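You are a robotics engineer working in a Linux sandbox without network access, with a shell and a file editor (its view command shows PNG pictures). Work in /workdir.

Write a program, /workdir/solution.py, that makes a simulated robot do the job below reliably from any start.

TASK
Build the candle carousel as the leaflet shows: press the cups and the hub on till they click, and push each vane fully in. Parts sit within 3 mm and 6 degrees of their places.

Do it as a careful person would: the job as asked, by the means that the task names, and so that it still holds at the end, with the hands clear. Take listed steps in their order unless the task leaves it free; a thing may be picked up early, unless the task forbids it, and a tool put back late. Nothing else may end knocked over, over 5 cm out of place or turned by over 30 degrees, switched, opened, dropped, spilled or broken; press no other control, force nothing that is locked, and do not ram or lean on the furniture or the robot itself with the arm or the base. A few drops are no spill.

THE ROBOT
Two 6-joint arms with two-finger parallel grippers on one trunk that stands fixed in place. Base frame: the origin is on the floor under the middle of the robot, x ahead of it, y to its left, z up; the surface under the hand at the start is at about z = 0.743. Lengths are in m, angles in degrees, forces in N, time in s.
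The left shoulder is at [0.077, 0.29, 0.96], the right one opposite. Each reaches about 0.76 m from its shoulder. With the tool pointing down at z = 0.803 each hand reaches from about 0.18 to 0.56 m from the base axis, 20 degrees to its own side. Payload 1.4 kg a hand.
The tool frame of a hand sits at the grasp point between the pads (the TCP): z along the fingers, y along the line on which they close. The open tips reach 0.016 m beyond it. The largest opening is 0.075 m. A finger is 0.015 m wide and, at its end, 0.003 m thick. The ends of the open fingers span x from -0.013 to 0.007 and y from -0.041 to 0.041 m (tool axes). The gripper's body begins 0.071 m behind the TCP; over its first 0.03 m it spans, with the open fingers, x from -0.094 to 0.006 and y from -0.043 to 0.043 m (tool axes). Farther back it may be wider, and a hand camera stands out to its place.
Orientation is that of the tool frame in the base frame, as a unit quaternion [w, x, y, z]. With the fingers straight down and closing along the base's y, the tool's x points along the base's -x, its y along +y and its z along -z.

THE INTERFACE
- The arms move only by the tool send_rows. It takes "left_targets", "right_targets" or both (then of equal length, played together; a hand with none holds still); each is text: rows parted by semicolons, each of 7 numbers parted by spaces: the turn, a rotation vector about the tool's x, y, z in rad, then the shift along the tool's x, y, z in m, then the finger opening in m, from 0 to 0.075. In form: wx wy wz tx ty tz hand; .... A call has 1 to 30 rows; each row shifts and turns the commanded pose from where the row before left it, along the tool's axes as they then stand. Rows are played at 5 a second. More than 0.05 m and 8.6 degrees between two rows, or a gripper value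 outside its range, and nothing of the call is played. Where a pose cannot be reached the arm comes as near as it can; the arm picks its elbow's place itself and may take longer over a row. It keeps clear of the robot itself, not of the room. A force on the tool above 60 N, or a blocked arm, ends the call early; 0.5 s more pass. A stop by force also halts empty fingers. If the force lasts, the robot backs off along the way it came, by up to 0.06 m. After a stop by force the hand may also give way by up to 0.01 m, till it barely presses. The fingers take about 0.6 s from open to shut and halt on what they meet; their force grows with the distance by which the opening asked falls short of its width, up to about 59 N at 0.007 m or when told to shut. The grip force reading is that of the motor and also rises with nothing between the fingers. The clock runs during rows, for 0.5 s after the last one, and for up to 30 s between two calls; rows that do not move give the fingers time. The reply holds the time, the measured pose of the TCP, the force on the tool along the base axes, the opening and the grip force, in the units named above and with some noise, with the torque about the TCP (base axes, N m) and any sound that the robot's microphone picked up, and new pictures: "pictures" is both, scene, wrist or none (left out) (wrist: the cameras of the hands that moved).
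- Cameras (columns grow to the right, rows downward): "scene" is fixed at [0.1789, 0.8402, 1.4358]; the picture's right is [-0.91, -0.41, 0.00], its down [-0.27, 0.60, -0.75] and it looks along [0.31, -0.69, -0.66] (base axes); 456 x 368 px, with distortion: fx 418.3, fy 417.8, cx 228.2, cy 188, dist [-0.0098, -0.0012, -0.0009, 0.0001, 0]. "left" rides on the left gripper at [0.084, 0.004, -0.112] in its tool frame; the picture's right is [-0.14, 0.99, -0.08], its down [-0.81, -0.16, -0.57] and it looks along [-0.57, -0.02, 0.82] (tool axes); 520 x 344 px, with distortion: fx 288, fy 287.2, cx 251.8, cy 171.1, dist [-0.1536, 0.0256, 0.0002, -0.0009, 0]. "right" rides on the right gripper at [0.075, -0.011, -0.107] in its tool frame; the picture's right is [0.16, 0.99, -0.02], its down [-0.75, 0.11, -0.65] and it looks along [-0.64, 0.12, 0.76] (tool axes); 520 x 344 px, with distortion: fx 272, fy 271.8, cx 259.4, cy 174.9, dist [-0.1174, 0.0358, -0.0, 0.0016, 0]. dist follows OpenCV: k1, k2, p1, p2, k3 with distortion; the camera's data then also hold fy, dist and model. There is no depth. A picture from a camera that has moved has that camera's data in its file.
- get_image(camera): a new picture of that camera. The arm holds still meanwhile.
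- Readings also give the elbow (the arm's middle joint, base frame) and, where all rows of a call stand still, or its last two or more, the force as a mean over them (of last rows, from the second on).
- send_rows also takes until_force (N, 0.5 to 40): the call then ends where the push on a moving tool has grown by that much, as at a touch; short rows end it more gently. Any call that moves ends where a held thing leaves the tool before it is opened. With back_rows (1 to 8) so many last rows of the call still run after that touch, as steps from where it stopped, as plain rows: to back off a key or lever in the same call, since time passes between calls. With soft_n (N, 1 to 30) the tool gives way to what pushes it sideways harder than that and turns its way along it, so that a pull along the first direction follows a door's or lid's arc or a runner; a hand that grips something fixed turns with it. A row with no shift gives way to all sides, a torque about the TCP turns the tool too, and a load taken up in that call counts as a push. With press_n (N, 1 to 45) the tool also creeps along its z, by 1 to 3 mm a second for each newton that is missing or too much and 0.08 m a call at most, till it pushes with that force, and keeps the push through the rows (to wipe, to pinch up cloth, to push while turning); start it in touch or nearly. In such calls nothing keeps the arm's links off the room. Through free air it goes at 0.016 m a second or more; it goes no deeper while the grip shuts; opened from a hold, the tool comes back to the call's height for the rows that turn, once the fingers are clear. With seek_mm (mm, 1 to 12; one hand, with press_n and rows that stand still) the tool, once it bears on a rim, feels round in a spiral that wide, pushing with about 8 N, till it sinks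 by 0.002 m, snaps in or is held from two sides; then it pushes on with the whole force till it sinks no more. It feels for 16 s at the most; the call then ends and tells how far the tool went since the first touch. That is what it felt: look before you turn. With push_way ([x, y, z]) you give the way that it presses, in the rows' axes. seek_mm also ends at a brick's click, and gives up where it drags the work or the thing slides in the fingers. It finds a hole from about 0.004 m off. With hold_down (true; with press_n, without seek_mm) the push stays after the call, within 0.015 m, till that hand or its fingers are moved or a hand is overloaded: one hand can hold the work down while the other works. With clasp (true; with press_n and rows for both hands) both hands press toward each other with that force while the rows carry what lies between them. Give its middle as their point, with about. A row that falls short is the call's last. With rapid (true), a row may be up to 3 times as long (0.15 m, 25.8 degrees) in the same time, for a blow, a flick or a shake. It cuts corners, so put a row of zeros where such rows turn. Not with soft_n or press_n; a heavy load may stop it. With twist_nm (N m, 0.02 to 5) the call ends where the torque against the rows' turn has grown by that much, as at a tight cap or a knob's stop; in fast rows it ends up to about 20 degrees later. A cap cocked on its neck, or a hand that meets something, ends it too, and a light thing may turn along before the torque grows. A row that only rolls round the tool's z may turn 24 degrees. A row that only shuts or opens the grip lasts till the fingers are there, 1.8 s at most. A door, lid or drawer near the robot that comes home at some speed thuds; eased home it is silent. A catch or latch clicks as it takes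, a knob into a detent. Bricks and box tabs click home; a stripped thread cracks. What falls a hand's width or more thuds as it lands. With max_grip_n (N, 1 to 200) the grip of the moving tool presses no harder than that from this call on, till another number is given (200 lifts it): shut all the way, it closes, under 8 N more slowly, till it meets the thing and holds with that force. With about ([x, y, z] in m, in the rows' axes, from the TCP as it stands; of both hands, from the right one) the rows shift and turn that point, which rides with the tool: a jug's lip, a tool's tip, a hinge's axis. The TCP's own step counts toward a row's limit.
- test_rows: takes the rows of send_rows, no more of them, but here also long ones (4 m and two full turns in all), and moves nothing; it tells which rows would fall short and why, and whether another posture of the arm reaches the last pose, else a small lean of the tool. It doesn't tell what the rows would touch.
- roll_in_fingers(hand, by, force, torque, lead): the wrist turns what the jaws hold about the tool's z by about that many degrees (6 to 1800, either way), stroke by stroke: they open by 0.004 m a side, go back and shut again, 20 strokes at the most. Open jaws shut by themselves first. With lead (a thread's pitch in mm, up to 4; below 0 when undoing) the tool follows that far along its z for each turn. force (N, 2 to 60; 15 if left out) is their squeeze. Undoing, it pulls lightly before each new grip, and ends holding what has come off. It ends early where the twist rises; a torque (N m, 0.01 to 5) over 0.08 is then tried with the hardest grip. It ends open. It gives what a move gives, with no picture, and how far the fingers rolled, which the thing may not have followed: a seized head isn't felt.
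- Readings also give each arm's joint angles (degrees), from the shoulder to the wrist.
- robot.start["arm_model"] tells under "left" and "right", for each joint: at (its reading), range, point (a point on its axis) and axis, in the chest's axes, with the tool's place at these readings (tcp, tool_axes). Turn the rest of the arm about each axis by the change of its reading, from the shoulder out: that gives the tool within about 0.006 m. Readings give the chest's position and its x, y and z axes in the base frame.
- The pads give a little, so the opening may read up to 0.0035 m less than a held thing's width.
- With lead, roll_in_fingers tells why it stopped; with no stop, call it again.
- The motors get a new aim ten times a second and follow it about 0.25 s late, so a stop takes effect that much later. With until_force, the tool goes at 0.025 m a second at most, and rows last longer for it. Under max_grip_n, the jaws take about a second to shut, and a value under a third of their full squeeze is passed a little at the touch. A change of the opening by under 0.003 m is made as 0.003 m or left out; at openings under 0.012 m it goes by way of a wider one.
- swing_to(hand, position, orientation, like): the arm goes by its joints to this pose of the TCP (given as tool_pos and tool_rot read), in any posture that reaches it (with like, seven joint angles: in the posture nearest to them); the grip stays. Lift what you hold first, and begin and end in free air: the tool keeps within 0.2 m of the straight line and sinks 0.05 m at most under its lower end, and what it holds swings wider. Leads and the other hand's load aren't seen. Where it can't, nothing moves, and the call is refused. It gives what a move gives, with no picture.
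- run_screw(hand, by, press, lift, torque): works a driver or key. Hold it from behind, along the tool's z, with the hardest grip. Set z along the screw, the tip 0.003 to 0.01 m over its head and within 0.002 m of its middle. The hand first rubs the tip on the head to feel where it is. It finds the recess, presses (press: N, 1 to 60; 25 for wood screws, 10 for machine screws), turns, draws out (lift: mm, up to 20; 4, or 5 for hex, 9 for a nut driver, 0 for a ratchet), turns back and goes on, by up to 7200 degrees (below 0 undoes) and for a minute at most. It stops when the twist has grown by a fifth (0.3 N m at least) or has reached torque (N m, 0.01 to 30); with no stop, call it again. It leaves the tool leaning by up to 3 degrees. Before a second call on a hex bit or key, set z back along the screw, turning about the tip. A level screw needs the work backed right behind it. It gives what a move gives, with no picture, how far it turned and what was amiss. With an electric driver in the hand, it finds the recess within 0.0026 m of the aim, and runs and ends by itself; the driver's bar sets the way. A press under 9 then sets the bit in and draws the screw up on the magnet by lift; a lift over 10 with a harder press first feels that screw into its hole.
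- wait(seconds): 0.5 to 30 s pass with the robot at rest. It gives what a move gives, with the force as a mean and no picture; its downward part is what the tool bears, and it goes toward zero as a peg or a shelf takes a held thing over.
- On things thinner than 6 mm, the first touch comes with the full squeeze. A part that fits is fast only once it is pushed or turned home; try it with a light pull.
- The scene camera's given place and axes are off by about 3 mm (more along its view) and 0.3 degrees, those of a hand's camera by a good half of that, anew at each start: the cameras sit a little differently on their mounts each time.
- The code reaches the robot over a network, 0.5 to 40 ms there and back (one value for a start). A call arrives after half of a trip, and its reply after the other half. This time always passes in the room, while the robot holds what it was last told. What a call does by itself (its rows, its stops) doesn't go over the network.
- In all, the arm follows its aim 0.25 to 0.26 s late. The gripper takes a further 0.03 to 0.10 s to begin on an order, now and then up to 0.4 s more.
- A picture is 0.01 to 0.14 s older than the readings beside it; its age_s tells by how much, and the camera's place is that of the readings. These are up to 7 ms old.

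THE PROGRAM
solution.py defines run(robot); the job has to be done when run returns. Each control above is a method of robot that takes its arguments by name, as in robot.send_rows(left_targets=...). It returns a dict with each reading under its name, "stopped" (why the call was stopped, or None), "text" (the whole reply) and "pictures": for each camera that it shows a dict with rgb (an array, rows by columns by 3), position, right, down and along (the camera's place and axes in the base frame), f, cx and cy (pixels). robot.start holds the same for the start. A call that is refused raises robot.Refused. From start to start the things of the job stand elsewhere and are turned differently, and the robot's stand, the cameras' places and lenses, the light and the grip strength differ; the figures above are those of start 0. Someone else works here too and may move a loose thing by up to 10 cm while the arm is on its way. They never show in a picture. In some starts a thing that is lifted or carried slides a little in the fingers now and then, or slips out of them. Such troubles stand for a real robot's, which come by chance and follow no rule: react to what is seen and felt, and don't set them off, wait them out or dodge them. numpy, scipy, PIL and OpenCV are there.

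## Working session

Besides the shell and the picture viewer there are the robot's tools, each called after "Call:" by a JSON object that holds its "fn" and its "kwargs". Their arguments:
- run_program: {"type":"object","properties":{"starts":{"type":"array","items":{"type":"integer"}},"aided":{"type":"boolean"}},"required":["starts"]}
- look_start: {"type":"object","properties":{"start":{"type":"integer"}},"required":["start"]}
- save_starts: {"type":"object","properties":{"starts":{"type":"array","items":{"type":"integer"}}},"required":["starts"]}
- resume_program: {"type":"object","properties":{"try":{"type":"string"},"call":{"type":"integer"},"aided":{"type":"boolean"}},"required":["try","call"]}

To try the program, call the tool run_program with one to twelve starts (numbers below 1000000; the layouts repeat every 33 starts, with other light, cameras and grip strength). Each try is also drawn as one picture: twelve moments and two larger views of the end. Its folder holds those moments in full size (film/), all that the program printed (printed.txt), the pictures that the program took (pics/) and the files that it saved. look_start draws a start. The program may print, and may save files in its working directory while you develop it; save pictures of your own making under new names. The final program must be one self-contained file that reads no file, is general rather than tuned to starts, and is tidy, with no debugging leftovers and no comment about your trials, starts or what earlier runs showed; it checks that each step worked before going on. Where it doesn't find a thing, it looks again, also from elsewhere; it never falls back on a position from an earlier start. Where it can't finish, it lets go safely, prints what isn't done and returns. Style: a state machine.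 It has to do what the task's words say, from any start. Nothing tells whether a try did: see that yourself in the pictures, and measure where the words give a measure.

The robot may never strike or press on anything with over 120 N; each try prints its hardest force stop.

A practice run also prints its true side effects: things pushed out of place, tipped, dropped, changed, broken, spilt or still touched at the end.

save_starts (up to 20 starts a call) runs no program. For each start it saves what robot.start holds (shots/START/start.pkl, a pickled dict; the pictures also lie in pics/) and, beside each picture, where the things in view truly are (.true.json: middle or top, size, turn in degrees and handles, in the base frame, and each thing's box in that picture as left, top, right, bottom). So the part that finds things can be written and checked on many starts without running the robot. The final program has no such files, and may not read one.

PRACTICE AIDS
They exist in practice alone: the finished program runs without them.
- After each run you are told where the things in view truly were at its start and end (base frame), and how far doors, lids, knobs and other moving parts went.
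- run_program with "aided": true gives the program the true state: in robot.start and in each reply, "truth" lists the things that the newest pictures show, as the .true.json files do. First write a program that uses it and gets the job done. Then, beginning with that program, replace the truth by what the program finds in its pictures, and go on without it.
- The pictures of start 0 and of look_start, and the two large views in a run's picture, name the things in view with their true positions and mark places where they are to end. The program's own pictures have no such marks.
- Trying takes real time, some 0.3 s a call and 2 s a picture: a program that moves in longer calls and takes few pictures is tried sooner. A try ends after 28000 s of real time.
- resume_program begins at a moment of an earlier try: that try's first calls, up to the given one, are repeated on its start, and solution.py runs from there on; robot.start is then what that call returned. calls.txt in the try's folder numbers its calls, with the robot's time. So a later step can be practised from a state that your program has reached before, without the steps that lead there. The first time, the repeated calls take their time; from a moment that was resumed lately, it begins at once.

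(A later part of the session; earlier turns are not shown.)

```bash
cd /workdir && cat src/i_task.py
```

```text
# ---------------------------------------------------------------------------
# The state machine. Each state is a method that returns the next state.
# ---------------------------------------------------------------------------

PATIENCE = 10
MOST_JOBS = 110
MOST_TOURS = 4
MOST_AUDITS = 4


class Builder:
    def __init__(self, robot):
        self.bench = Bench(robot)
        self.planner = Planner(self.bench)
        self.job, self.arm, self.part, self.origin = None, None, None, None
        self.seat, self.spin, self.watched = None, None, []
        self.setbacks, self.jobs, self.misses, self.tours, self.audits = 0, 0, 0, 0, 0
        self.slack = []

    def run(self):
        state = self.survey
        while state:
            try:
                state = state()
            except Setback as setback:
                print(f"Setback in '{state.__name__}': {setback}")
                self.setbacks += 1
                state = None if state == self.finish else self.recover if self.setbacks < PATIENCE + 3 else self.finish
        undone = [f"{count} x {kind} not fitted" for kind, count in self.bench.undone().items()]
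        undone += [f"{len(self.slack)} x vane not fully in"] if self.slack else []
        print(f"Not done: {', '.join(undone)}." if undone else "The carousel is built.")

    def go_on(self):
        return self.carry if self.arm and self.arm.held else self.choose

    # Looking and choosing

    def survey(self):
        bench = self.bench
        self.tours += 1
        if self.tours > MOST_TOURS:
            self.setbacks = max(self.setbacks, PATIENCE)
            return self.go_on()
        views = bench.tour(8 * DEG * (self.tours > 1))
        if not bench.foot:
            marks, misfit = calibrate(views, [arm.calibration for arm in bench.arms])
            if misfit > 2:
                return self.survey
        bench.take_stock(Overview(views))
        if not bench.foot or bench.foot in bench.astray():
            return self.survey
        if bench.borders is None:
            bench.map_surroundings(marks)
        bench.unseen_height = 0.0
        return self.go_on()

    def search(self):
        """Find a part that is not where it was, with the hands kept above it wherever it may be."""
        bench, views = self.bench, []
        part, count = bench.astray()[0], len(bench.parts)
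        place = np.array([*part.middle()[:2], bench.table])
        bench.unseen_height = np.ptp(np.concatenate([member.skin() for member in part.family()])[:, 2])
        if part is bench.foot:
            self.planner.site = None
        else:
            bench.parts.remove(part)
        for arm in bench.arms:
            bench.rise(arm, max(bench.table + bench.unseen_height + 0.05 - arm.tool[2, 3], 0))
        for arm in sorted(bench.arms, key=lambda arm: length(place - shoulder(arm.side)) + bool(arm.held)):
            bench.rest(arm.other)
            arm.spread()
            for _ in range(3):
                views += bench.look_at(arm, place, views, 0.3, 60 * DEG)
            bench.miss(part)
            bench.take_stock(Overview(views, place[:2] - 0.25, place[:2] + 0.25))
            if len(bench.parts) >= count and part not in bench.astray():
                bench.unseen_height = 0.0
                return self.search if bench.astray() else self.go_on()
        return self.survey

    def choose(self):
        bench = self.bench
        kind = next(iter(bench.undone()), None)
        self.jobs += 1
        if self.jobs > MOST_JOBS or self.setbacks >= PATIENCE:
            return self.finish
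        if bench.astray():
            return self.search
        if not kind and not self.slack:
            return self.audit
        if kind and not bench.loose(kind):
            return self.survey
        self.planner.whim = min(0.3 * self.setbacks, 1.0)
        self.job = self.planner.next_job(kind) if kind else self.planner.prod(self.slack)
        if self.job is None:
            bench.miss((bench.loose(kind) or self.slack)[0])
            raise Setback(f"no way to fit a {kind or 'vane'}")
        self.arm, self.part, self.origin = self.job.arm, self.job.part, self.job.part.pose
        self.seat, self.misses, self.watched = self.job.goal if self.job.manner == "carry" else None, 0, []
        return self.approach

    # Taking and moving a part

    def approach(self):
        bench, arm, part, grip = self.bench, self.arm, self.part, self.job.grip
        bench.rest(arm.other)
        arm.spread()
        views = bench.look_at(arm, (part.pose @ grip.tool)[:3, 3], distance=0.22) if not part.seat else []
        bench.confirm(part, views, 4)
        arm.opening = min(grip.width + FINGER_ROOM, WIDE_OPEN)
        bench.move(arm, part.pose @ grip.tool @ BACK)
        views.append(bench.look(arm))
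        bench.confirm(part, views, 3)
        arm.glide(part.pose @ grip.tool @ between(np.eye(4), BACK, 0.4))
        views.append(arm.look())
        bench.confirm(part, views, 2)
        arm.settle(part.pose @ grip.tool)
        return {"rake": self.rake, "prod": self.prod}.get(self.job.manner, self.grasp)

    def grasp(self):
        arm, part = self.arm, self.part
        arm.fingers(0)
        if not -5.5 * MM < arm.width - self.job.grip.width < 4 * MM or self.empty():
            self.bench.miss(part)
            raise Setback(f"the fingers did not close on the {part.kind} as they should")
        arm.held, arm.hold = part, inverse(arm.tool) @ part.pose
        return self.lift if self.job.manner == "carry" else self.slide

    def empty(self):
        return self.arm.width < 0.3 * self.job.grip.width

    def slide(self):
        arm = self.arm
        arm.follow(arm.calibration.posture(line(self.part.pose, self.job.goal, 6 * MM) @ inverse(arm.hold))[0])
        arm.settle(self.job.goal @ inverse(arm.hold), 2 * MM, 3)
        return self.release

    def rake(self):
        stroke = self.job.goal[:3, 3] - self.origin[:3, 3]
        self.arm.glide(nudged(self.arm.tool, stroke + RUN_UP * unit(stroke)), 5 * MM)
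        self.part.pose = nudged(self.part.pose, stroke)
        return self.release

    def prod(self):
        arm, vane, start = self.arm, self.part, self.arm.tool
        self.slack.remove(vane)
        arm.glide(nudged(start, MM * EZ - (RUN_UP + vane.seat.way_left(vane) + 6 * MM) * vane.seat.outward), 1.5 * MM)
        arm.glide(start, 1.5 * MM)
        vane.pose = vane.seat.pose
        self.withdraw(arm)
        return self.choose

    def lift(self):
        self.arm.glide(nudged(self.arm.tool, 20 * MM * EZ), 6 * MM)
        self.bench.rise(self.arm, 0.07)
        return self.carry

    def check_hold(self, views):
        """See how the part sits in the fingers; it may have slid or turned between the pads."""
        arm, part = self.arm, self.part
        if self.empty():
            raise Setback(f"the {part.kind} has left the fingers")
        trials = []
        for shift, doubt in ((0, 2), (0, 6), (-18, 6), (-36, 6)):
            trial = Part(part.kind, nudged(part.pose, shift * MM * EZ), part.scale)
            ways = freedoms((doubt, 1.5, doubt), (1.5, doubt, 1.5), axes=arm.tool[:3, :3])
            trials.append((0.04 * len(trials) - fit({trial: ways}, views, self.bench.besides(part))[0], trial))
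        part.pose = cheapest(trials).pose
        arm.hold = inverse(arm.tool) @ part.pose

    def carry(self):
        bench, arm, part = self.bench, self.arm, self.part
        self.check_hold([bench.look(arm)])
        bench.rest(arm.other)
        space, grips = bench.space(arm), [self.job.grip._replace(tool=inverse(arm.hold), cost=0)]
        cost, _, self.spin = seating(space, self.seat, grips)
        if cost >= NEVER or self.misses > 3 or self.setbacks >= PATIENCE:
            spots = [(0, Seat(part.kind, None, self.origin))] if part.kind == "vane" else self.planner.spots(part, [arm])
            ways = [(extra, spot, *seating(space, spot, grips)) for extra, spot in spots]
            way = cheapest((extra + cost, (spot, spin)) for extra, spot, cost, _, spin in ways)
            if not way:
                raise Setback(f"no place for the {part.kind}")
            self.seat, self.spin = way
        else:
            bench.check()
        bench.move(arm, self.over_seat(self.seat.depth + HOVER))
        return self.sight if self.seat.base else self.set_down

    def set_down(self):
        self.check_hold([self.arm.look()])
        self.arm.settle(self.over_seat(10 * MM), 2 * MM)
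        self.arm.glide(self.over_seat(-3 * MM), 2 * MM)
        return self.release

    # Fitting it

    def over_seat(self, out):
        """The tool's pose with the part this far out of its seat."""
        return nudged(self.seat.pose @ self.spin, out * self.seat.outward) @ inverse(self.arm.hold)

    def way_left(self):
        return self.seat.way_left(self.part)

    def sight(self):
        bench, arm, base = self.bench, self.arm, self.seat.base
        views = [bench.look(arm)]
        bench.check()
        watching = bench.look_at(arm.other, self.seat.entrance, views + self.watched[-1:], 0.17, 25 * DEG)
        self.watched += watching
        views += watching
        self.check_hold(views)
        if base.kind == "hub" or self.part.kind == "fir":
            follow_turn(base, views, bench.besides(base))
        if fit({base: freedoms((3, 3, 2), (0, 0, 2))}, views, bench.besides(base), 1.5 * MM)[0] < 0.3:
            bench.miss(base)
        bench.check()
        return self.align

    def measure(self, doubt):
        """Fit the part and its base to the pictures of both hands. Tells how well the worse of them shows."""
        arm, part = self.arm, self.part
        views = [arm.look()] + ([arm.other.look()] if self.watched else [])
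        ways = {self.seat.base: freedoms((doubt, doubt, 1), (0, 0, doubt)), part: freedoms([doubt] * 3, [doubt] * 3)}
        scores = fit(ways, views, self.bench.parts + self.bench.arms, 1.5 * MM)
        arm.hold = inverse(arm.tool) @ part.pose if arm.held else arm.hold
        return min(scores)

    def align(self):
        for clearance in (12, 5, 4, 4):
            self.arm.settle(self.over_seat(self.seat.depth + clearance * MM), (0.6 + 0.1 * clearance) * MM, 3)
            expected = self.part.place - self.seat.mouth
            if self.measure(1.5) < 0.25:
                raise Setback(f"the {self.part.kind} does not show over its seat")
            if clearance < 10 and length(self.part.place - self.seat.mouth - expected) < 1.2 * MM:
                break
        self.arm.settle(self.over_seat(self.seat.depth + 3 * MM), 0.6 * MM)
        self.arm.sounds = ""
        return self.insert_vane if self.part.kind == "vane" else self.insert

    def insert(self):
        out = self.seat.depth + 3 * MM
        while out > 0 and self.way_left() < out + 3 * MM:
            out -= 2 * MM if out > self.seat.depth - 4 * MM else min(6 * MM, out)
            self.arm.glide(self.over_seat(out), 2 * MM)
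        return self.press

    def is_home(self):
        if FITTINGS[self.part.kind].clicks:
            return "snap" in self.arm.sounds or "click" in self.arm.sounds
        return self.way_left() < 2.5 * MM

    def work_in(self, force):
        """Push on the part, and rock it if that is not enough. Tells how far it went."""
        arm, before = self.arm, self.way_left()
        steady = min(force, arm.lasting_push(arm.posture))
        surge = np.interp(range(10), (3, 5, 6, 8), (steady, force, force, steady))
        for forces, rocking in (([steady] * 3, 0), (surge, 0.3 if force > 7 else 0.15), ([steady] * 2, 0)):
            arm.push(self.over_seat(max(self.way_left() + GIVE * steady, 0)), forces, rocking)
            if self.is_home() and not rocking:
                break
        return before - self.way_left()

    def press(self):
        for force in (5, 12, 20, 28, 35, 42, 48, 54) if FITTINGS[self.part.kind].clicks else (4, 7):
            while self.work_in(force) > 5 * MM and not self.is_home():
                pass
            if self.is_home():
                self.arm.ease()
                return self.release
        self.arm.ease()
        return self.back_out

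    def insert_vane(self):
        for out in (self.seat.depth - 7 * MM, -3 * MM):
            self.arm.glide(self.over_seat(out), 1.5 * MM)
            self.measure(3)
            if self.way_left() > max(out + 5 * MM, 3 * MM):
                return self.back_out
        self.arm.glide(self.over_seat(self.way_left() + MM), 1.5 * MM)
        return self.release

    def back_out(self):
        print(f"The {self.part.kind} did not go home; trying again.")
        self.misses += 1
        self.arm.glide(nudged(self.arm.tool, (self.seat.depth + HOVER - self.way_left()) * self.seat.outward), 2 * MM)
        return self.sight if self.misses < 4 else self.carry

    def release(self):
        self.let_go(self.arm)
        return self.inspect if self.seat and self.seat.base else self.review

    def let_go(self, arm):
        arm.held = None
        if arm.opening == 0 and arm.width > 2 * MM:
            arm.fingers(arm.width + 14 * MM)
        self.withdraw(arm)

    def withdraw(self, arm):
        for share in (1, 0.6, 0.3):
            away = arm.tool @ between(np.eye(4), BACK, share)
            if arm.reaches(away, 0):
                arm.glide(away, 6 * MM)
                return

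    # Checking

    def review(self):
        """See where a part has come to stand that was set down, slid or turned."""
        bench, arm, part = self.bench, self.arm, self.part
        if self.seat:
            part.pose = self.seat.pose @ self.spin
        views = [arm.look()]
        arm.spread()
        views += bench.look_at(arm, part.middle(), views, 0.22, 35 * DEG)
        follow_turn(part, views, bench.parts)
        bench.confirm(part, views, 4)
        return self.choose

    def inspect(self):
        """See whether the part has stayed in its seat with the fingers off it."""
        part, seat = self.part, self.seat
        part.pose = seat.pose @ self.spin
        if self.measure(2.5) < 0.3:
            self.bench.miss(part)
            raise Setback(f"the {part.kind} did not stay in its place")
        if self.way_left() > 4 * MM and part.kind in ("candle", "spindle", "fir") and self.misses < 4:
            return self.regrip
        part.seat, seat.part, part.pose = seat, part, seat.pose @ self.spin
        self.setbacks, self.tours = 0, 1
        print(f"A {part.kind} is fitted.")
        return self.choose

    def regrip(self):
        arm = self.arm
        arm.settle(self.part.pose @ inverse(arm.hold))
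        arm.fingers(0)
        arm.held = self.part
        return self.back_out

    def audit(self):
        """Look the whole carousel over. The vanes sit loosely, and work on the others may have shaken them outward."""
        bench, views = self.bench, []
        hub, vanes = bench.all("hub")[0], bench.all("vane")
        for arm in bench.arms:
            bench.rest(arm.other)
            arm.spread()
            views += bench.look_at(arm, hub.middle(), views, 0.25, 70 * DEG)
            views += bench.look_at(arm, hub.place - 0.06 * EZ, views, 0.33, 30 * DEG)
        follow_turn(hub, views, bench.parts)
        ways = {vane: freedoms((4, 0.5, 0.5), (1, 2, 2), axes=vane.pose[:3, :3]) for vane in vanes}
        fit({hub: freedoms((2, 2, 1.5), (0.5, 0.5, 1)), **ways}, views, bench.parts + bench.arms)
        self.audits += 1
        self.slack = [vane for vane in vanes if self.audits == 1 or vane.seat.way_left(vane) > 2 * MM]
        return self.choose if self.slack and self.audits < MOST_AUDITS else self.finish

    # Setbacks and the end

    def recover(self):
        bench, arm = self.bench, self.arm
        for each in bench.arms:
            each.relax()
        if arm and arm.held and self.empty():
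            bench.miss(arm.held)
            arm.held = None
        if arm and arm.held and self.seat:
            self.misses += 1
            if length(self.part.place - self.seat.mouth) < self.seat.depth + 15 * MM:
                arm.glide(nudged(arm.tool, (self.seat.depth + HOVER - self.way_left()) * self.seat.outward), 4 * MM)
        elif arm:
            self.arm = None
            self.let_go(arm)
        return self.survey if not bench.foot else self.search if bench.astray() else self.go_on()

    def finish(self):
        for arm in self.bench.arms:
            if arm.held:
                arm.relax()
                self.let_go(arm)
        for arm in self.bench.arms:
            self.bench.rest(arm)


def run(robot):
    Builder(robot).run()
```

```bash
cd /workdir && cat src/h_jobs.py
```

```text
# ---------------------------------------------------------------------------
# Choosing the next job. Costs are rough measures of risk; 1 is about one more grip.
# ---------------------------------------------------------------------------

Grip = namedtuple("Grip", "tool width cost")
Job = namedtuple("Job", "manner arm part grip goal")

# For each round part: the fingertips' height and reach past the axis, the width there (all in mm), and a cost.
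GRIP_PLACES = {
    "foot": [(32, 6, 5.4, 0)],
    "cup": [(17, 2, 23, 0)],
    "candle": [(26, 7, 18, 0), (48, 3, 18, 0.6)],
    "spindle": [(130, 8, 18, 0)],
    "fir": [(9, 3, 29, 0), (26.5, 3, 24.2, 1.5), (39.5, 3, 17, 2.0)],
    "hub": [(31.5, 3, 22, 0)],
}
PITCHES = np.array([-55, -40, -25, 5, 13, 21, 29, 37, 45, 52, 58, 63, 68]) * DEG
SPINS = turn(EZ, np.arange(24) * 15 * DEG)
BACK = pose(-45 * MM * EZ)
FINGER_ROOM = 18 * MM
HOVER = 32 * MM
RUN_UP = 11 * MM
FIRM_PUSH = 46
NEVER = 99.0
REGRIP = 2.5


def grips_of(kind, scale):
    """The ways to hold a part, as poses of the tool in the part's frame."""
    if kind == "vane":
        return [Grip(hand_pose((53 * scale * MM, 0, -below * MM), np.pi, lean * DEG) @ pose(-FINGER_TIP[0]), 30 * scale * MM,
                     abs(lean - 20) / 50 + 2 * (below < 5)) for below, lean in ((6, -8), (6, 0), (6, 10), (6, 20), (6, 30), (2, 8))]
    return [Grip(hand_pose(EZ * (height * scale + past * np.cos(pitch) + 4 * abs(np.sin(pitch))) * MM, 0, pitch)
                 @ pose((-3 * MM, 0, (past - 16) * MM)), width * scale * MM, cost + abs(pitch - 30 * DEG) / (100 * DEG))
            for height, past, width, cost in GRIP_PLACES[kind] for pitch in PITCHES]


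def hooks_of(scale, side):
    """The ways to set the fingertips behind one long edge of a vane: both side by side, or shut and sideways."""
    hooks = []
    for pitch, roll in itertools.product(np.arange(20, 61, 5) * DEG, (0, -90 * DEG, 90 * DEG)):
        edge = pose(np.array((57, 15.7 * side, 0)) * scale * MM, EZ * side * 102.3 * DEG)
        tip = hand_pose(np.array((7 * np.tan(pitch) + (9 if roll else 5), 0, -6)) * MM, 0, pitch) @ pose(-FINGER_TIP[0])
        hooks.append(Grip(edge @ tip @ (pose(4.5 * MM * EX, EZ * roll) @ pose(-MM * EX) if roll else np.eye(4)),
                          (0 if roll else 24 * MM) - FINGER_ROOM, pitch + abs(roll)))
    return hooks


def prods_of(vane):
    """The ways to set the shut fingers against the outer end of a fitted vane."""
    skin = np.concatenate([HAND_PIECES[0].skin(MM) * (1, way, 1) for way in (1, -1)])
    end, outward, prods = vane.point(0.1 * EX), vane.pose[:3, 0], []
    for yaw, pitch in itertools.product(np.arange(0, 360, 30) * DEG, np.arange(0, 61, 15) * DEG):
        at = hand_pose(end - 8 * MM * EZ, heading(outward) + yaw, pitch) @ pose(-PINCH)
        tool = inverse(vane.pose) @ at
        points = carry(tool, skin)
        touch = points[(abs(points[:, 1]) < 12 * MM) & (abs(points[:, 2]) < 2 * MM), 0].min()
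        prods.append(Grip(nudged(tool, (0.1 * vane.scale - touch + RUN_UP) * EX), -FINGER_ROOM,
                          max(at[:3, 2] @ outward, 0) + 0.5 * abs(np.sin(2 * yaw)) + pitch * (0.2 + abs(np.sin(yaw)))))
    return prods


def easiest(space, tools, costs, way_out, to_see=None, pressing=False, limit=NEVER):
    """Of tool poses to work in, come to and leave again: the cost and the number of the best."""
    arm = space.arm
    postures, margins = zip(*(arm.calibration.posture(poses) for poses in (tools, tools @ BACK, pose(way_out) @ tools)))
    postures, margin = np.array(postures), np.min(margins, 0)
    costs = costs + (postures[0, :, 4:] ** 2) @ (0.5, 0.1) + np.clip(1 - margin / (10 * DEG), 0, 1) + NEVER * (margin < 1.5 * DEG)
    if pressing:
        costs = costs + (np.maximum(FIRM_PUSH - arm.lasting_push(postures[0]), 0) / 12) ** 2
    least, best = NEVER, 0
    for number in np.argsort(costs):
        if costs[number] >= min(least, limit):
            break
        gap = space.gaps(postures[:, number], 10 * MM).min()
        cost = costs[number] + (10 * MM - gap) / (4 * MM) + NEVER * (gap < 2 * MM)
        if cost < least and to_see is not None:
            cost += space.hidden(to_see, tools[number])
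        if pressing and cost < least:
            posture = postures[0, number]
            cost += 3 * (not space.allows(posture - arm.calibration.values[0] + np.outer((10, 22, 34, FIRM_PUSH), arm.bend(posture))))
        if cost < least:
            least, best = cost, number
    return least, best


def spins_of(kind):
    return SPINS[:1] if kind == "vane" else SPINS


def seating(space, seat, grips, limit=NEVER):
    """The best of the grips for bringing a part onto a seat: cost, grip, and the part's turn on the seat."""
    grips, spins = [grip for grip in grips if grip.cost < NEVER] or grips, spins_of(seat.kind)
    tools = np.concatenate([seat.pose @ spins @ grip.tool for grip in grips])
    cost, number = easiest(space.load(max(grip.width for grip in grips) + FINGER_ROOM), tools,
                           np.repeat([grip.cost for grip in grips], len(spins)), seat.outward * (seat.depth + HOVER),
                           seat.entrance, bool(seat.base) and FITTINGS[seat.kind].clicks, limit)
    return cost, grips[number // len(spins)], spins[number % len(spins)]


def cheapest(options):
    cost, choice = min(options, key=lambda option: option[0], default=(NEVER, None))
    return choice if cost < NEVER else None


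class Planner:
    def __init__(self, bench):
        self.bench, self.site, self.whim = bench, None, 0.0

    def varied(self, grips):
        """After setbacks the costs are shaken, so that the same thing is not tried again and again."""
        return [grip._replace(cost=grip.cost + self.whim * self.bench.random.random()) for grip in grips]

    def pickings(self, arm, part, at=None, without=()):
        """Each grip, turned round the part as suits the arm best, with the cost of taking the part that way."""
        space, spins, found = self.bench.space(arm, [part, *without], True), spins_of(part.kind), []
        for grip in self.varied(grips_of(part.kind, part.scale)):
            tools = (part.pose if at is None else at) @ spins @ grip.tool
            cost, number = easiest(space.load(grip.width + FINGER_ROOM), tools, grip.cost, 20 * MM * EZ)
            found.append(Grip(spins[number] @ grip.tool, grip.width, cost))
        return found

    def choose_site(self):
        """Where the foot should stand: near both arms, clear of the vanes, with few parts in its way there."""
        bench, foot = self.bench, self.bench.foot
        small = bench.loose("cup", "candle", "spindle", "fir", "hub")
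        sites = np.r_[[foot.place[:2]], grid((0.36, -0.25), (0.7, 0.2), 0.01)]
        paths = np.linspace(foot.place[:2], sites, 12)
        fixed = cKDTree(bench.points([*foot.family(), *small])[:, :2]).query(paths)[0]
        costs = NEVER * ((bench.inside(sites) < 0.07) | (fixed.min(0) < min(0.125 * bench.scale, fixed[0, 0] - MM)))
        costs += 0.7 * (length(sites - sites[0]) > 0) + length(sites - sites[0])
        costs += sum(self.obstructs(part, paths) for part in small)
        reaches = np.array([length(sites - shoulder(side)[:2]) for side in SIDES])
        costs += (np.maximum(reaches.min(0) - 0.45, 0) / 0.03) ** 2 + ((np.maximum(reaches - 0.52, 0) / 0.06) ** 2).sum(0)
        for vane in bench.loose("vane"):
            costs += (np.maximum(0.3 - length(sites - vane.middle()[:2]), 0) / 0.04) ** 2
        return sites[costs.argmin()]

    def obstructs(self, part, paths):
        """For each path of the foot, whether it comes closer to the part than is safe."""
        gaps = cKDTree(part.skin()[::4, :2]).query(paths)[0] - 0.112 * self.bench.scale
        return gaps.min(0) < np.minimum(10 * MM, gaps[0] - MM)

    def spots(self, part, near):
        """Free places on the table for a part, with costs; those at a handy distance from the given arms are cheap."""
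        bench = self.bench
        places = grid((0.26, -0.5), (0.66, 0.5), 0.01)
        radius = length(SKINS[part.kind][:, :2]).max() * part.scale
        room = cKDTree(bench.points([part])[::3, :2]).query(places)[0] - radius
        lane = np.linspace(bench.foot.place[:2], self.site, 12)
        room = np.minimum(room, cKDTree(lane).query(places)[0] - 0.125 * bench.scale - radius)
        costs = np.maximum(0.06 - room, 0) / 0.03 + NEVER * ((room < 0.015) | (bench.inside(places) < radius))
        costs += sum((abs(length(places - shoulder(arm.side)[:2]) - 0.42) / 0.12) ** 2 for arm in near)
        found = []
        while costs.min() < NEVER and len(found) < 8:
            place = places[costs.argmin()]
            found.append((costs.min(), Seat(part.kind, None, pose([*place, bench.table]))))
            costs = costs + NEVER * (length(places - place) < 0.05)
        return found

    def shift(self, part, taker=None):
        """Jobs, with costs, that stand the part on a free spot, which the taker reaches if there is one."""
        for arm in self.bench.arms:
            grips = self.pickings(arm, part)
            if min(grip.cost for grip in grips) < NEVER:
                space = self.bench.space(arm, [part], True)
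                for extra, spot in self.spots(part, {arm, taker or arm}):
                    cost, grip, _ = seating(space, spot, grips)
                    if cost < NEVER:
                        again = min(grip.cost for grip in self.pickings(taker or arm, part, spot.pose))
                        yield cost + extra + (again if again < REGRIP - 1 else NEVER), Job("carry", arm, part, grip, spot)

    def unblock(self, part):
        """Jobs that take away a neighbour which keeps the hands from the part."""
        for other in self.bench.loose("cup", "candle", "spindle", "fir", "hub"):
            if other is not part and length(other.place - part.place) < 0.25:
                if min(grip.cost for arm in self.bench.arms for grip in self.pickings(arm, part, without=[other])) < NEVER:
                    yield from self.shift(other)

    def slide(self, part, goal, manner="slide", grips=None):
        """Jobs that move the part to the goal without lifting it."""
        path, spins = line(part.pose, goal, 0.03), spins_of(part.kind)
        for arm in self.bench.arms:
            start, way = (self.bench.space(arm, without, True) for without in ([part], part.family()))
            for grip in self.varied(grips or grips_of(part.kind, part.scale)):
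                tools = path[:, None] @ spins @ grip.tool
                postures, margins = (np.array(column) for column in zip(*map(arm.calibration.posture, tools)))
                costs = grip.cost + postures[-1, :, 4:] ** 2 @ (0.5, 0.1) + NEVER * (margins.min(0) < 3 * DEG)
                costs += NEVER * ~arm.reaches(tools[-1] @ BACK)
                for number in np.flatnonzero(costs < NEVER):
                    costs[number] += NEVER * (way.load(grip.width + FINGER_ROOM).gaps(postures[1:, number], 6 * MM).min() < 4 * MM)
                cost, number = easiest(start.load(grip.width + FINGER_ROOM), tools[0], costs, 0 * EZ)
                yield cost, Job(manner, arm, part, grip._replace(tool=spins[number] @ grip.tool), goal)

    def spin(self, part, angle):
        """Jobs that turn the part by the angle, or by as much of it as one grip can."""
        angle /= np.ceil(abs(angle) / (91 * DEG))
        for share in (1, 0.5):
            for cost, job in self.slide(part, part.pose @ turn(EZ, share * angle)):
                yield cost / share + 1 / share, job

    def rake(self, vane, arm):
        """Jobs that draw a vane along the rails to where the arm can take it."""
        frame, first, last = self.bench.rails
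        toward = np.sign((shoulder(arm.side) - vane.place) @ frame[:3, 1])
        now = carry(inverse(frame), vane.place)[1]
        others = cKDTree(np.concatenate([part.skin()[::3] for part in self.bench.parts if part is not vane]))
        hooks = hooks_of(vane.scale, -toward * np.sign(vane.pose[:3, 1] @ frame[:3, 1]))
        for stroke in np.arange(0.02, toward * ((last if toward > 0 else first) - now) + 0.005, 0.01):
            goal = nudged(vane.pose, toward * stroke * frame[:3, 1])
            if others.query(vane.skin()[::5] + goal[:3, 3] - vane.place)[0].min() < 10 * MM:
                break
            again = min(REGRIP + 0.5, *(grip.cost for grip in self.pickings(arm, vane, goal)))
            for cost, job in self.slide(vane, goal, "rake", [hook for hook in hooks if hook.width > 0 or stroke < 0.055]):
                yield cost + 2 * again - 2 * stroke, job

    def prod(self, vanes):
        """The job that pushes one of these vanes back in, or else one that turns them into reach."""
        options = []
        for vane, arm in itertools.product(vanes, self.bench.arms):
            prods, space = self.varied(prods_of(vane)), self.bench.space(arm, [vane], True).load(0)
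            cost, number = easiest(space, vane.pose @ [prod.tool for prod in prods], [prod.cost for prod in prods], 0 * EZ)
            options.append((cost, Job("prod", arm, vane, prods[number], None)))
        return cheapest(options) or cheapest(self.spin(vanes[0].seat.base, 90 * DEG))

    def fetch(self, parts, arm):
        """Jobs that bring one of the parts to where the arm can take it well."""
        jobs = [option for part in parts for option in (self.rake if part.kind == "vane" else self.shift)(part, arm)]
        return jobs if cheapest(jobs) else [option for part in parts for option in self.unblock(part)]

    def options(self, kind, parts):
        """Costs of the ways to fit one of these parts, each with a function that gives its first job."""
        bench, seats, found = self.bench, self.bench.free_seats(kind), []
        handy = [grip._replace(cost=grip.cost + REGRIP) for grip in grips_of(kind, bench.scale)]
        within_reach = {}
        for arm in bench.arms:
            space, within_reach[arm] = bench.space(arm, (), True), handy
            for part in parts:
                grips = self.pickings(arm, part)
                within_reach[arm] = [min(pair, key=lambda grip: grip.cost) for pair in zip(grips, within_reach[arm])]
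                for seat in seats:
                    cost, grip, _ = seating(space, seat, grips)
                    found.append((cost, lambda job=Job("carry", arm, part, grip, seat): job))
            found.append((min(seating(space, seat, handy)[0] for seat in seats), lambda arm=arm: cheapest(self.fetch(parts, arm))))
        if FITTINGS[kind].count > 1 and min(cost for cost, _ in found) > 1.3:
            table = bench.foot if kind == "candle" else seats[0].base
            start = table.pose
            for angle, arm in itertools.product(np.outer(np.arange(15, 181, 15), (DEG, -DEG)).ravel(), bench.arms):
                effort = 1 + abs(angle) / (180 * DEG)
                limit = min(cost for cost, _ in found) - effort
                if limit > 0:
                    table.pose = start @ turn(EZ, angle)
                    space = bench.space(arm, (), True)
                    cost = min(seating(space, seat, within_reach[arm], limit)[0] for seat in seats)
                    found.append((effort + cost, lambda angle=angle: cheapest(self.spin(table, angle))))
            table.pose = start
        return found

    def next_job(self, kind):
        bench, foot = self.bench, self.bench.foot
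        if self.site is None:
            self.site = self.choose_site()
        if bench.loose("spindle") and length(self.site - foot.place[:2]) > 15 * MM:
            lane = np.linspace(foot.place[:2], self.site, 12)
            blocking = [part for part in bench.loose("cup", "candle", "spindle", "fir", "hub") if self.obstructs(part, lane)]
            moves = [option for part in blocking for option in self.shift(part)]
            # On its way the foot is turned, so that a gap between the candles will face the nearer arm.
            toward = min((shoulder(side)[:2] - self.site for side in SIDES), key=length)
            angle = wrap(heading(toward) - heading(foot.pose[:3, 0]) - 45 * DEG, 90 * DEG)
            goal = nudged(foot.pose, [*(self.site - foot.place[:2]), 0], EZ * angle)
            job = cheapest(moves if blocking else self.slide(foot, goal))
            if job:
                return job
        self.site = foot.place[:2]
        groups = [bench.loose(kind)]
        if kind == "vane":
            # The row beside the carousel goes first, before fitted vanes hang over it.
            gaps = [abs((vane.middle() - foot.place) @ bench.rails[0][:3, 0]) for vane in groups[0]]
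            groups.insert(0, [vane for vane, gap in zip(groups[0], gaps) if gap < min(gaps) + 0.06])
        plans = (plan for parts in groups for cost, plan in sorted(self.options(kind, parts), key=lambda option: option[0]) if cost < NEVER)
        return next(filter(None, (plan() for plan in plans)), None)
```

```bash
cd /workdir && cat src/g_bench.py src/f_find.py
```

```text
# ---------------------------------------------------------------------------
# The bench: what is known of the scene, and moving and looking in it.
# ---------------------------------------------------------------------------

REST = np.array([20, -12, 10, 65, 0, 0]) * DEG
TOUR = np.array([(-30, -25, 35, 40, -10, 30), (-35, 5, 5, 70, -5, -10), (-45, 25, -5, 65, 10, 20), (-50, 30, -20, 76, 35, -70),
                 (-35, 5, 20, 65, 20, -70), (-30, -15, 20, 70, 25, -70), (0, -20, 30, 70, -35, -75), (0, 5, 0, 70, -10, 10),
                 (-5, 0, 20, 75, 30, 35), (10, -20, 15, 75, 0, 55), (25, -20, 30, 65, -20, 75), (50, 10, 0, 70, -35, 50),
                 (40, 0, 5, 76, -25, -15), (30, -10, 45, 20, 10, -45)]) * DEG
GAZE = unit(np.array([-0.33, 0, 0.94]))
USUAL_TABLE = 0.743
TRAVEL_HEIGHT = 0.11


def mirrored(arm, posture):
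    return posture * np.where(np.array(JOINT_AXES) == 1, 1, SIDES[arm.side])


def grid(low, high, step):
    return combinations(*(np.arange(a, b + step / 2, step) for a, b in zip(low, high))).T


class Bench:
    def __init__(self, robot):
        self.arms = []
        self.arms += [Arm(robot, side, self.arms) for side in SIDES]
        self.foot, self.parts, self.clutter = None, [], np.zeros((1, 3))
        self.table, self.scale = USUAL_TABLE, None
        self.unseen_height = 0.09
        self.borders, self.rails = None, None
        self.random = np.random.default_rng(0)

    def all(self, kind):
        return [part for part in self.parts if part.kind == kind]

    def loose(self, *kinds):
        return [part for part in self.parts if part.kind in kinds and not part.seat]

    def astray(self):
        return [part for part in self.parts if part.missed > 1]

    def besides(self, part):
        return [thing for thing in self.parts + self.arms if thing is not part]

    def free_seats(self, kind):
        return [seat for part in self.foot.family() for seat in part.seats if seat.kind == kind and not seat.part]

    def undone(self):
        """How many parts of each kind are still to be fitted, in the leaflet's order."""
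        counts = {kind: fitting.count - len(self.all(kind)) + len(self.loose(kind)) for kind, fitting in FITTINGS.items()}
        return {kind: count for kind, count in counts.items() if count}

    def resting(self, without=()):
        return [part for part in self.parts if part not in without and all(part is not arm.held for arm in self.arms)]

    def points(self, without=()):
        return np.concatenate([self.clutter] + [part.skin() for part in self.resting(without)])

    def inside(self, places):
        """How far the places lie within the patch of table over which the kit was spread."""
        return -(places[..., :2] @ self.borders[:, :2].T + self.borders[:, 2]).max(-1)

    def space(self, arm, without=(), alone=False):
        return Space(arm, self.table + self.unseen_height - 3 * MM, self.table + TRAVEL_HEIGHT, self.resting(without),
                     self.clutter, mirrored(arm.other, REST) if alone else arm.other.posture)

    def go(self, arm, posture):
        arm.trim = np.zeros(6)
        arm.follow(self.space(arm).route(arm.posture, posture))

    def move(self, arm, goal):
        if not arm.reaches(goal, 0):
            raise Setback("a pose is out of reach")
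        self.go(arm, arm.calibration.posture(goal)[0])

    def rise(self, arm, height):
        arm.glide(self.space(arm).above(arm.tool, height))

    def rest(self, arm):
        if abs(arm.posture - mirrored(arm, REST)).max() > 3 * DEG:
            self.go(arm, mirrored(arm, REST))

    def showing(self, part, views):
        """Those of the views in which the part should be well seen."""
        return [view for view in views if length(part.middle() - view.eye) < 0.6 and len(outline_of(part, view, self.besides(part))[0]) >= 25]

    def likeness(self, part, views):
        return likeness(part.kind, part.pose, part.scale, views, self.besides(part))

    def look(self, arm):
        """A view from where the arm is. Counts for each loose part how many views in a row have failed to show it."""
        view = arm.look()
        for part in self.resting():
            if not part.seat and self.showing(part, [view]):
                part.missed = part.missed + 1 if self.likeness(part, [view]) < 0.25 else 0
        return view

    def viewpoint(self, arm, points, apart_from, distance, slope):
        """The best pose of the hand for seeing the points from another side than the given views do."""
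        target = points.mean(0)
        yaws, pitches, extras = combinations(np.arange(-90, 91, 15) * DEG, np.arange(0, 61, 10) * DEG, (0, 0.04, 0.09, 0.16, 0.25, 0.36))
        poses = hand_pose(target, arm.bearing(target) + yaws, pitches) @ pose(-arm.lens - np.outer(distance + extras, GAZE))
        sights = poses[:, :3, :3] @ GAZE
        costs = 4 * extras + 0.6 * abs(np.arcsin(-sights[:, 2]) - slope) + 0.05 * abs(yaws) + 99 * ~arm.reaches(poses, 4 * DEG)
        costs += np.max([(sights @ unit(target - view.eye)) ** 2 for view in apart_from] or [0], 0)
        space, best, least = self.space(arm), None, 99
        for cost, T in zip(np.sort(costs), poses[np.argsort(costs)]):
            if cost < least and space.gap(T) > 20 * MM:
                eye = carry(T, arm.lens)
                cost += 2 * np.any([thing.hides(points, eye) for thing in self.parts + [arm.other]], 0).mean()
                if cost < least:
                    best, least = T, cost
        return best

    def look_at(self, arm, points, apart_from=(), distance=0.25, slope=50 * DEG):
        """A list with a view of the points, or an empty one if the arm can get none."""
        at = self.viewpoint(arm, np.atleast_2d(points), apart_from, distance, slope)
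        if at is None:
            return []
        self.move(arm, at)
        return [self.look(arm)]

    def tour(self, wander):
        """Views of the whole table from many postures of both arms."""
        views = []
        for arm in self.arms:
            self.rest(arm.other)
            arm.spread()
            for posture in TOUR[::int(SIDES[arm.side])]:
                posture = mirrored(arm, posture) + wander * self.random.uniform(-1, 1, 6) * (1, 0, 0, 0.5, 1, 2)
                if not self.parts or self.space(arm).gaps([posture])[0] > 20 * MM:
                    self.go(arm, posture)
                    views.append(arm.look())
        return views

    def find_foot(self, overview):
        """Find the foot, which tells the table's height and the kit's size; or find it again with all that it carries."""
        if not self.foot:
            for self.foot in find_standing("foot", 1, overview, self.table, None, []):
                self.parts, self.table, self.scale = [self.foot], self.foot.place[2], self.foot.scale
        elif self.foot in self.astray():
            for found in find_standing("foot", 1, overview, self.table, self.scale, self.resting(self.foot.family())):
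                self.foot.pose, self.foot.missed = nudged(self.foot.pose, found.place - self.foot.place), 0
                for part in self.foot.family():
                    follow_turn(part, nearest_views(overview.views, part.place, 4), self.parts)

    def take_stock(self, overview):
        """Add the parts that the overview shows and that are not known yet."""
        self.find_foot(overview)
        for kind in ("spindle", "candle", "fir", "hub", "vane", "cup"):
            wanted = FITTINGS[kind].count - len(self.all(kind))
            if wanted and self.foot and self.foot not in self.astray():
                floor = self.table + RAIL_HEIGHT * self.scale * (kind == "vane")
                self.parts += find_standing(kind, wanted, overview, floor, self.scale, self.resting())

    def map_surroundings(self, marks):
        """Note the patch of table in use, the vanes' ribbed rest, and the marks seen on other things."""
        kit = np.concatenate([part.skin()[::3] for part in self.parts])
        self.borders = ConvexHull(kit[:, :2]).equations
        marks = marks[(marks[:, 2] > self.table) & (cKDTree(kit[:, :2]).query(marks[:, :2])[0] > 20 * MM)]
        marks = marks[(cKDTree(marks).query(marks, 3)[0][:, 2] < 40 * MM) & (self.inside(marks) < 0) & (marks[:, 0] > 0.2)]
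        clouds = [self.clutter, marks]
        vanes = self.all("vane")
        if vanes:
            frame = pose(self.table * EZ, EZ * heading(np.mean([vane.pose[:3, 0] for vane in vanes], 0)))
            tabs = carry(inverse(frame), [vane.place for vane in vanes])[:, :2]
            low, high = tabs.min(0) - (0.01, 0.04), tabs.max(0) + (0.1 * self.scale + 0.015, 0.04)
            ribs = itertools.product(np.add.outer(tabs[:, 0], RAILS * self.scale).ravel(), np.arange(low[1], high[1], 3 * MM))
            clouds += [carry(frame, grid([*low, MM], [*high, MM], 10 * MM)), carry(frame, [(x, y, RAIL_HEIGHT) for x, y in ribs])]
            self.rails = frame, tabs[:, 1].min(), tabs[:, 1].max()
        self.clutter = np.concatenate(clouds)

    def confirm(self, part, views, doubt):
        """Refine the part's pose, and make sure that the newest view shows it there."""
        tilt = 2 * (tilt_of(part.pose) > 10 * DEG)
        yaw = max(tilt, 0.7 * doubt * (part.kind not in ("cup", "candle", "fir")))
        fit({part: freedoms((doubt, doubt, 1.5), (tilt, tilt, yaw))}, views, self.besides(part))
        newest = self.showing(part, views)[-1:]
        if newest and self.likeness(part, newest) < 0.33:
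            self.miss(part)
        self.check()

    def miss(self, part):
        (self.foot if part.seat else part).missed = 2

    def check(self):
        for part in self.astray():
            raise Setback(f"a {part.kind} is not where it was")


# ---------------------------------------------------------------------------
# Finding parts: pictures are laid onto levels above the table, where only
# the colours and edges that truly lie at that height agree between them.
# ---------------------------------------------------------------------------

CELL = 2 * MM
RAIL_HEIGHT = 14 * MM
RAILS = np.array([23, 83]) * MM


class Overview:
    def __init__(self, views, low=(0.14, -0.66), high=(0.86, 0.74)):
        self.views, self.low = views, np.array(low)
        self.coarse = np.ceil((np.array(high) - low) / (4 * CELL)).astype(int)
        self.levels = {}

    def level(self, height):
        """Edges (their direction doubled, as complex numbers), redness and greenness at a height."""
        if height not in self.levels:
            cells = (np.moveaxis(np.indices(self.coarse), 0, -1) * 4 + 1.5) * CELL + self.low
            points = np.dstack([cells, np.full(self.coarse, height)])
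            sums, total = 0, 0.3
            for view in self.views:
                near = np.minimum(0.4 / length(points - view.eye), 1) ** 3 * unit(view.eye - points)[..., 2]
                sight = cv2.resize(np.dstack([view.project(points), near]).astype(np.float32), None, fx=4, fy=4)
                colour = sample(view.colour, sight[..., :2])
                weight = sight[..., 2] * (sample(view.free, sight[..., :2]) > 7)
                down, across = np.gradient(colour, axis=(0, 1))
                edges = ((down + 1j * across) ** 2).sum(2)
                sums = sums + weight * np.array([edges / (abs(edges) + 60), np.clip(redness(colour) / 0.15 - 2.2, 0, 1),
                                                 np.clip(greenness(colour) / 0.1 - 0.5, 0, 1)])
                total = total + weight
            self.levels[height] = sums / total
        edges, red, green = self.levels[height]
        return edges, red.real, green.real

    def outline_votes(self, corners, height, blur=0.6):
        """How well a flat outline lies on edges, for each place of its origin."""
        half = int(length(corners).max() / CELL + 3 * blur) + 2
        kernel = np.zeros((2 * half + 1,) * 2, complex)
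        for a, b in zip(corners, np.roll(corners, -1, 0)):
            cells = np.round(half - np.linspace(a, b, 100)[:, :2] / CELL).astype(int)
            np.add.at(kernel, tuple(cells.T), -np.exp(-2j * heading(b - a)) * length(b - a))
        kernel = ndimage.gaussian_filter(kernel / abs(kernel).sum(), blur)
        return signal.fftconvolve(self.level(height)[0], kernel, "same").real

    def guesses(self, kind, floor, scale):
        """Poses in which a part of this kind may stand at this height, the likeliest first."""
        def circle(radius, height, blur=0.6):
            return self.outline_votes(turned((radius, 0)) * MM * scale, floor + height * MM * scale, blur)

        def colour(channel, *heights):
            votes = [ndimage.gaussian_filter(self.level(floor + height * MM * scale)[channel], 2.5) for height in heights]
            return np.min(votes, 0)

        yaws = None
        if kind == "vane":
            outline = np.array([(x, y, 0) for x, y in (TAB + BLADE)[::2] + (TAB + BLADE)[::-2]]) * MM * scale
            turns = np.arange(0, 360, 5) * DEG
            votes = np.array([self.outline_votes(carry(turn(EZ, a), outline), floor + 4 * MM, 0.9) for a in turns], np.float32)
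            votes, yaws, floor = votes.max(0), turns[votes.argmax(0)], floor + 2 * MM
        else:
            votes = {"foot": lambda: np.max([circle(radius, 14, 1.5) for radius in range(102, 124, 3)], 0),
                     "cup": lambda: (circle(18, 14) + circle(10, 28)) / 2,
                     "spindle": lambda: circle(62, 8),
                     "candle": lambda: colour(1, 14, 28, 42),
                     "fir": lambda: colour(2, 28, 42),
                     "hub": lambda: colour(1, 42) - 0.5 * colour(1, 8)}[kind]()
        peaks = np.argwhere((votes == ndimage.maximum_filter(votes, 15)) & (votes > 0.08))
        return [pose([*(self.low + peak * CELL), floor], EZ * (0 if yaws is None else yaws[tuple(peak)]))
                for peak in peaks[np.argsort(-votes[tuple(peaks.T)])]]


def find_turn(part, views, others=()):
    """Turn the foot, spindle or hub about its axis so that its studs, pegs or faces lie as the pictures show."""
    if part.kind == "hub":
        tries = [Part("hub", part.pose @ turn(EZ, a * DEG), part.scale) for a in (0, 15, 30, -15)]
        scores = [fit({hub: freedoms((2, 2, 1), (0, 0, 5))}, views, others)[0] for hub in tries]
        part.pose = tries[np.argmax(scores)].pose
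    elif part.kind in ("foot", "spindle"):
        pins = (STUDS if part.kind == "foot" else PEGS) + (0, 0, 4)
        turns = np.arange(-180 / len(pins), 180 / len(pins)) * DEG
        points = part.point([carry(turn(EZ, a), pins * MM) for a in turns]).reshape(-1, 3)
        votes = np.zeros(len(turns))
        for view in views:
            pixels = view.project(points)
            seen = sample(view.free, pixels) > 5
            for other in others:
                seen &= ~other.hides(points, view.eye)
            brass = np.where(seen, yellowness(sample(view.colour, pixels)), 1.0).reshape(len(turns), -1).T.ravel()
            brass = ndimage.white_tophat(brass, 15 if part.kind == "foot" else 25, mode="wrap")
            votes += (np.minimum(brass, 0.2).reshape(len(pins), -1).T * seen.reshape(len(turns), -1)).sum(1)
        part.pose = part.pose @ turn(EZ, turns[ndimage.gaussian_filter1d(votes, 1.5, mode="wrap").argmax()])


def likeness(kind, at, scale, views, others=()):
    """How well the pictures show a part of this kind in about this pose, from 0 to 1."""
    return fit({Part(kind, at, scale): freedoms((1, 1, 1), (1, 1, 1))}, views, others)[0]


def turn_by_rider(part, seat, views, others):
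    """Turn the part so that the seat comes under the rider that shows best on its circle. Tells whether one showed."""
    radius = length((seat.pose[:3, 3] - part.place)[:2])
    circle = part.pose @ turn(EZ, np.arange(0, 2 * np.pi, 12 * MM / radius)) @ inverse(part.pose) @ seat.pose
    riders = [Part(seat.kind, at, part.scale) for at in circle]
    scores = [fit({rider: freedoms((1, 4, 1), axes=rider.pose[:3, :3])}, views, others)[0] for rider in riders]
    if max(scores) > 0.42:
        angle = heading(riders[np.argmax(scores)].place - part.place) - heading(seat.pose[:3, 3] - part.place)
        part.pose = part.pose @ turn(EZ, wrap(angle, 2 * np.pi / FITTINGS[seat.kind].count))
    return max(scores) > 0.42


def follow_turn(part, views, others):
    """Find the turn of a part that carries others; their places tell its like sides apart."""
    others = [other for other in others if other not in part.family()]
    seats = [seat for seat in part.seats if len(FITTINGS[seat.kind].places) > 1]
    taken = np.array([seat.part is not None for seat in seats])
    if part.kind == "hub" or not taken.any() or not turn_by_rider(part, seats[0], views, [part, *others]):
        find_turn(part, views, others)
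    if 0 < taken.sum() < len(seats):
        shown = np.array([likeness(seat.kind, seat.pose, part.scale, views, [part, *others]) for seat in seats])
        merits = [np.roll(taken, k) @ np.maximum(shown, 0.3) + 0.15 * (k == 0) for k in range(len(seats))]
        part.pose = part.pose @ turn(EZ, np.argmax(merits) * 2 * np.pi / len(seats))


def nearest_views(views, place, count=7):
    seeing = [view for view in views if sample(view.free, view.project(place + ring([0, 2, 4], 0.01))).max() > 8]
    return sorted(seeing, key=lambda view: length(view.eye - place))[:count]


def overlap(part, others):
    tree = cKDTree(part.skin()[::5, :2])
    return any((tree.query(other.skin()[::9, :2], distance_upper_bound=3 * MM)[0] < 1).mean() > 0.3
               or (cKDTree(other.skin()[::3, :2]).query(part.middle()[:2])[0] < 4 * MM) for other in others)


def find_standing(kind, count, overview, floor, scale, known):
    """Up to count parts of a kind that stand at this height, apart from the known things."""
    found = []
    doubt = freedoms((6, 6, 7), growth=0.04) if scale is None else freedoms((2, 2, 1.5), (0, 0, 2 * (kind == "vane")))
    guesses = (Part(kind, at, scale or 1.0) for at in overview.guesses(kind, floor, scale or 1.0))
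    for part in itertools.islice((part for part in guesses if not overlap(part, known)), count + 4):
        views = nearest_views(overview.views, part.middle())
        if kind != "hub":
            fit({part: doubt}, views, known)
        find_turn(part, views, known)
        found.append((fit({part: freedoms((1, 1, 1), (0, 0, 2), 0.01 * (scale is None))}, views, known)[0], part))
    chosen = []
    for score, part in sorted(found, key=lambda pair: -pair[0]):
        if score > 0.42 and len(chosen) < count and not overlap(part, chosen):
            chosen.append(part)
    return chosen
```

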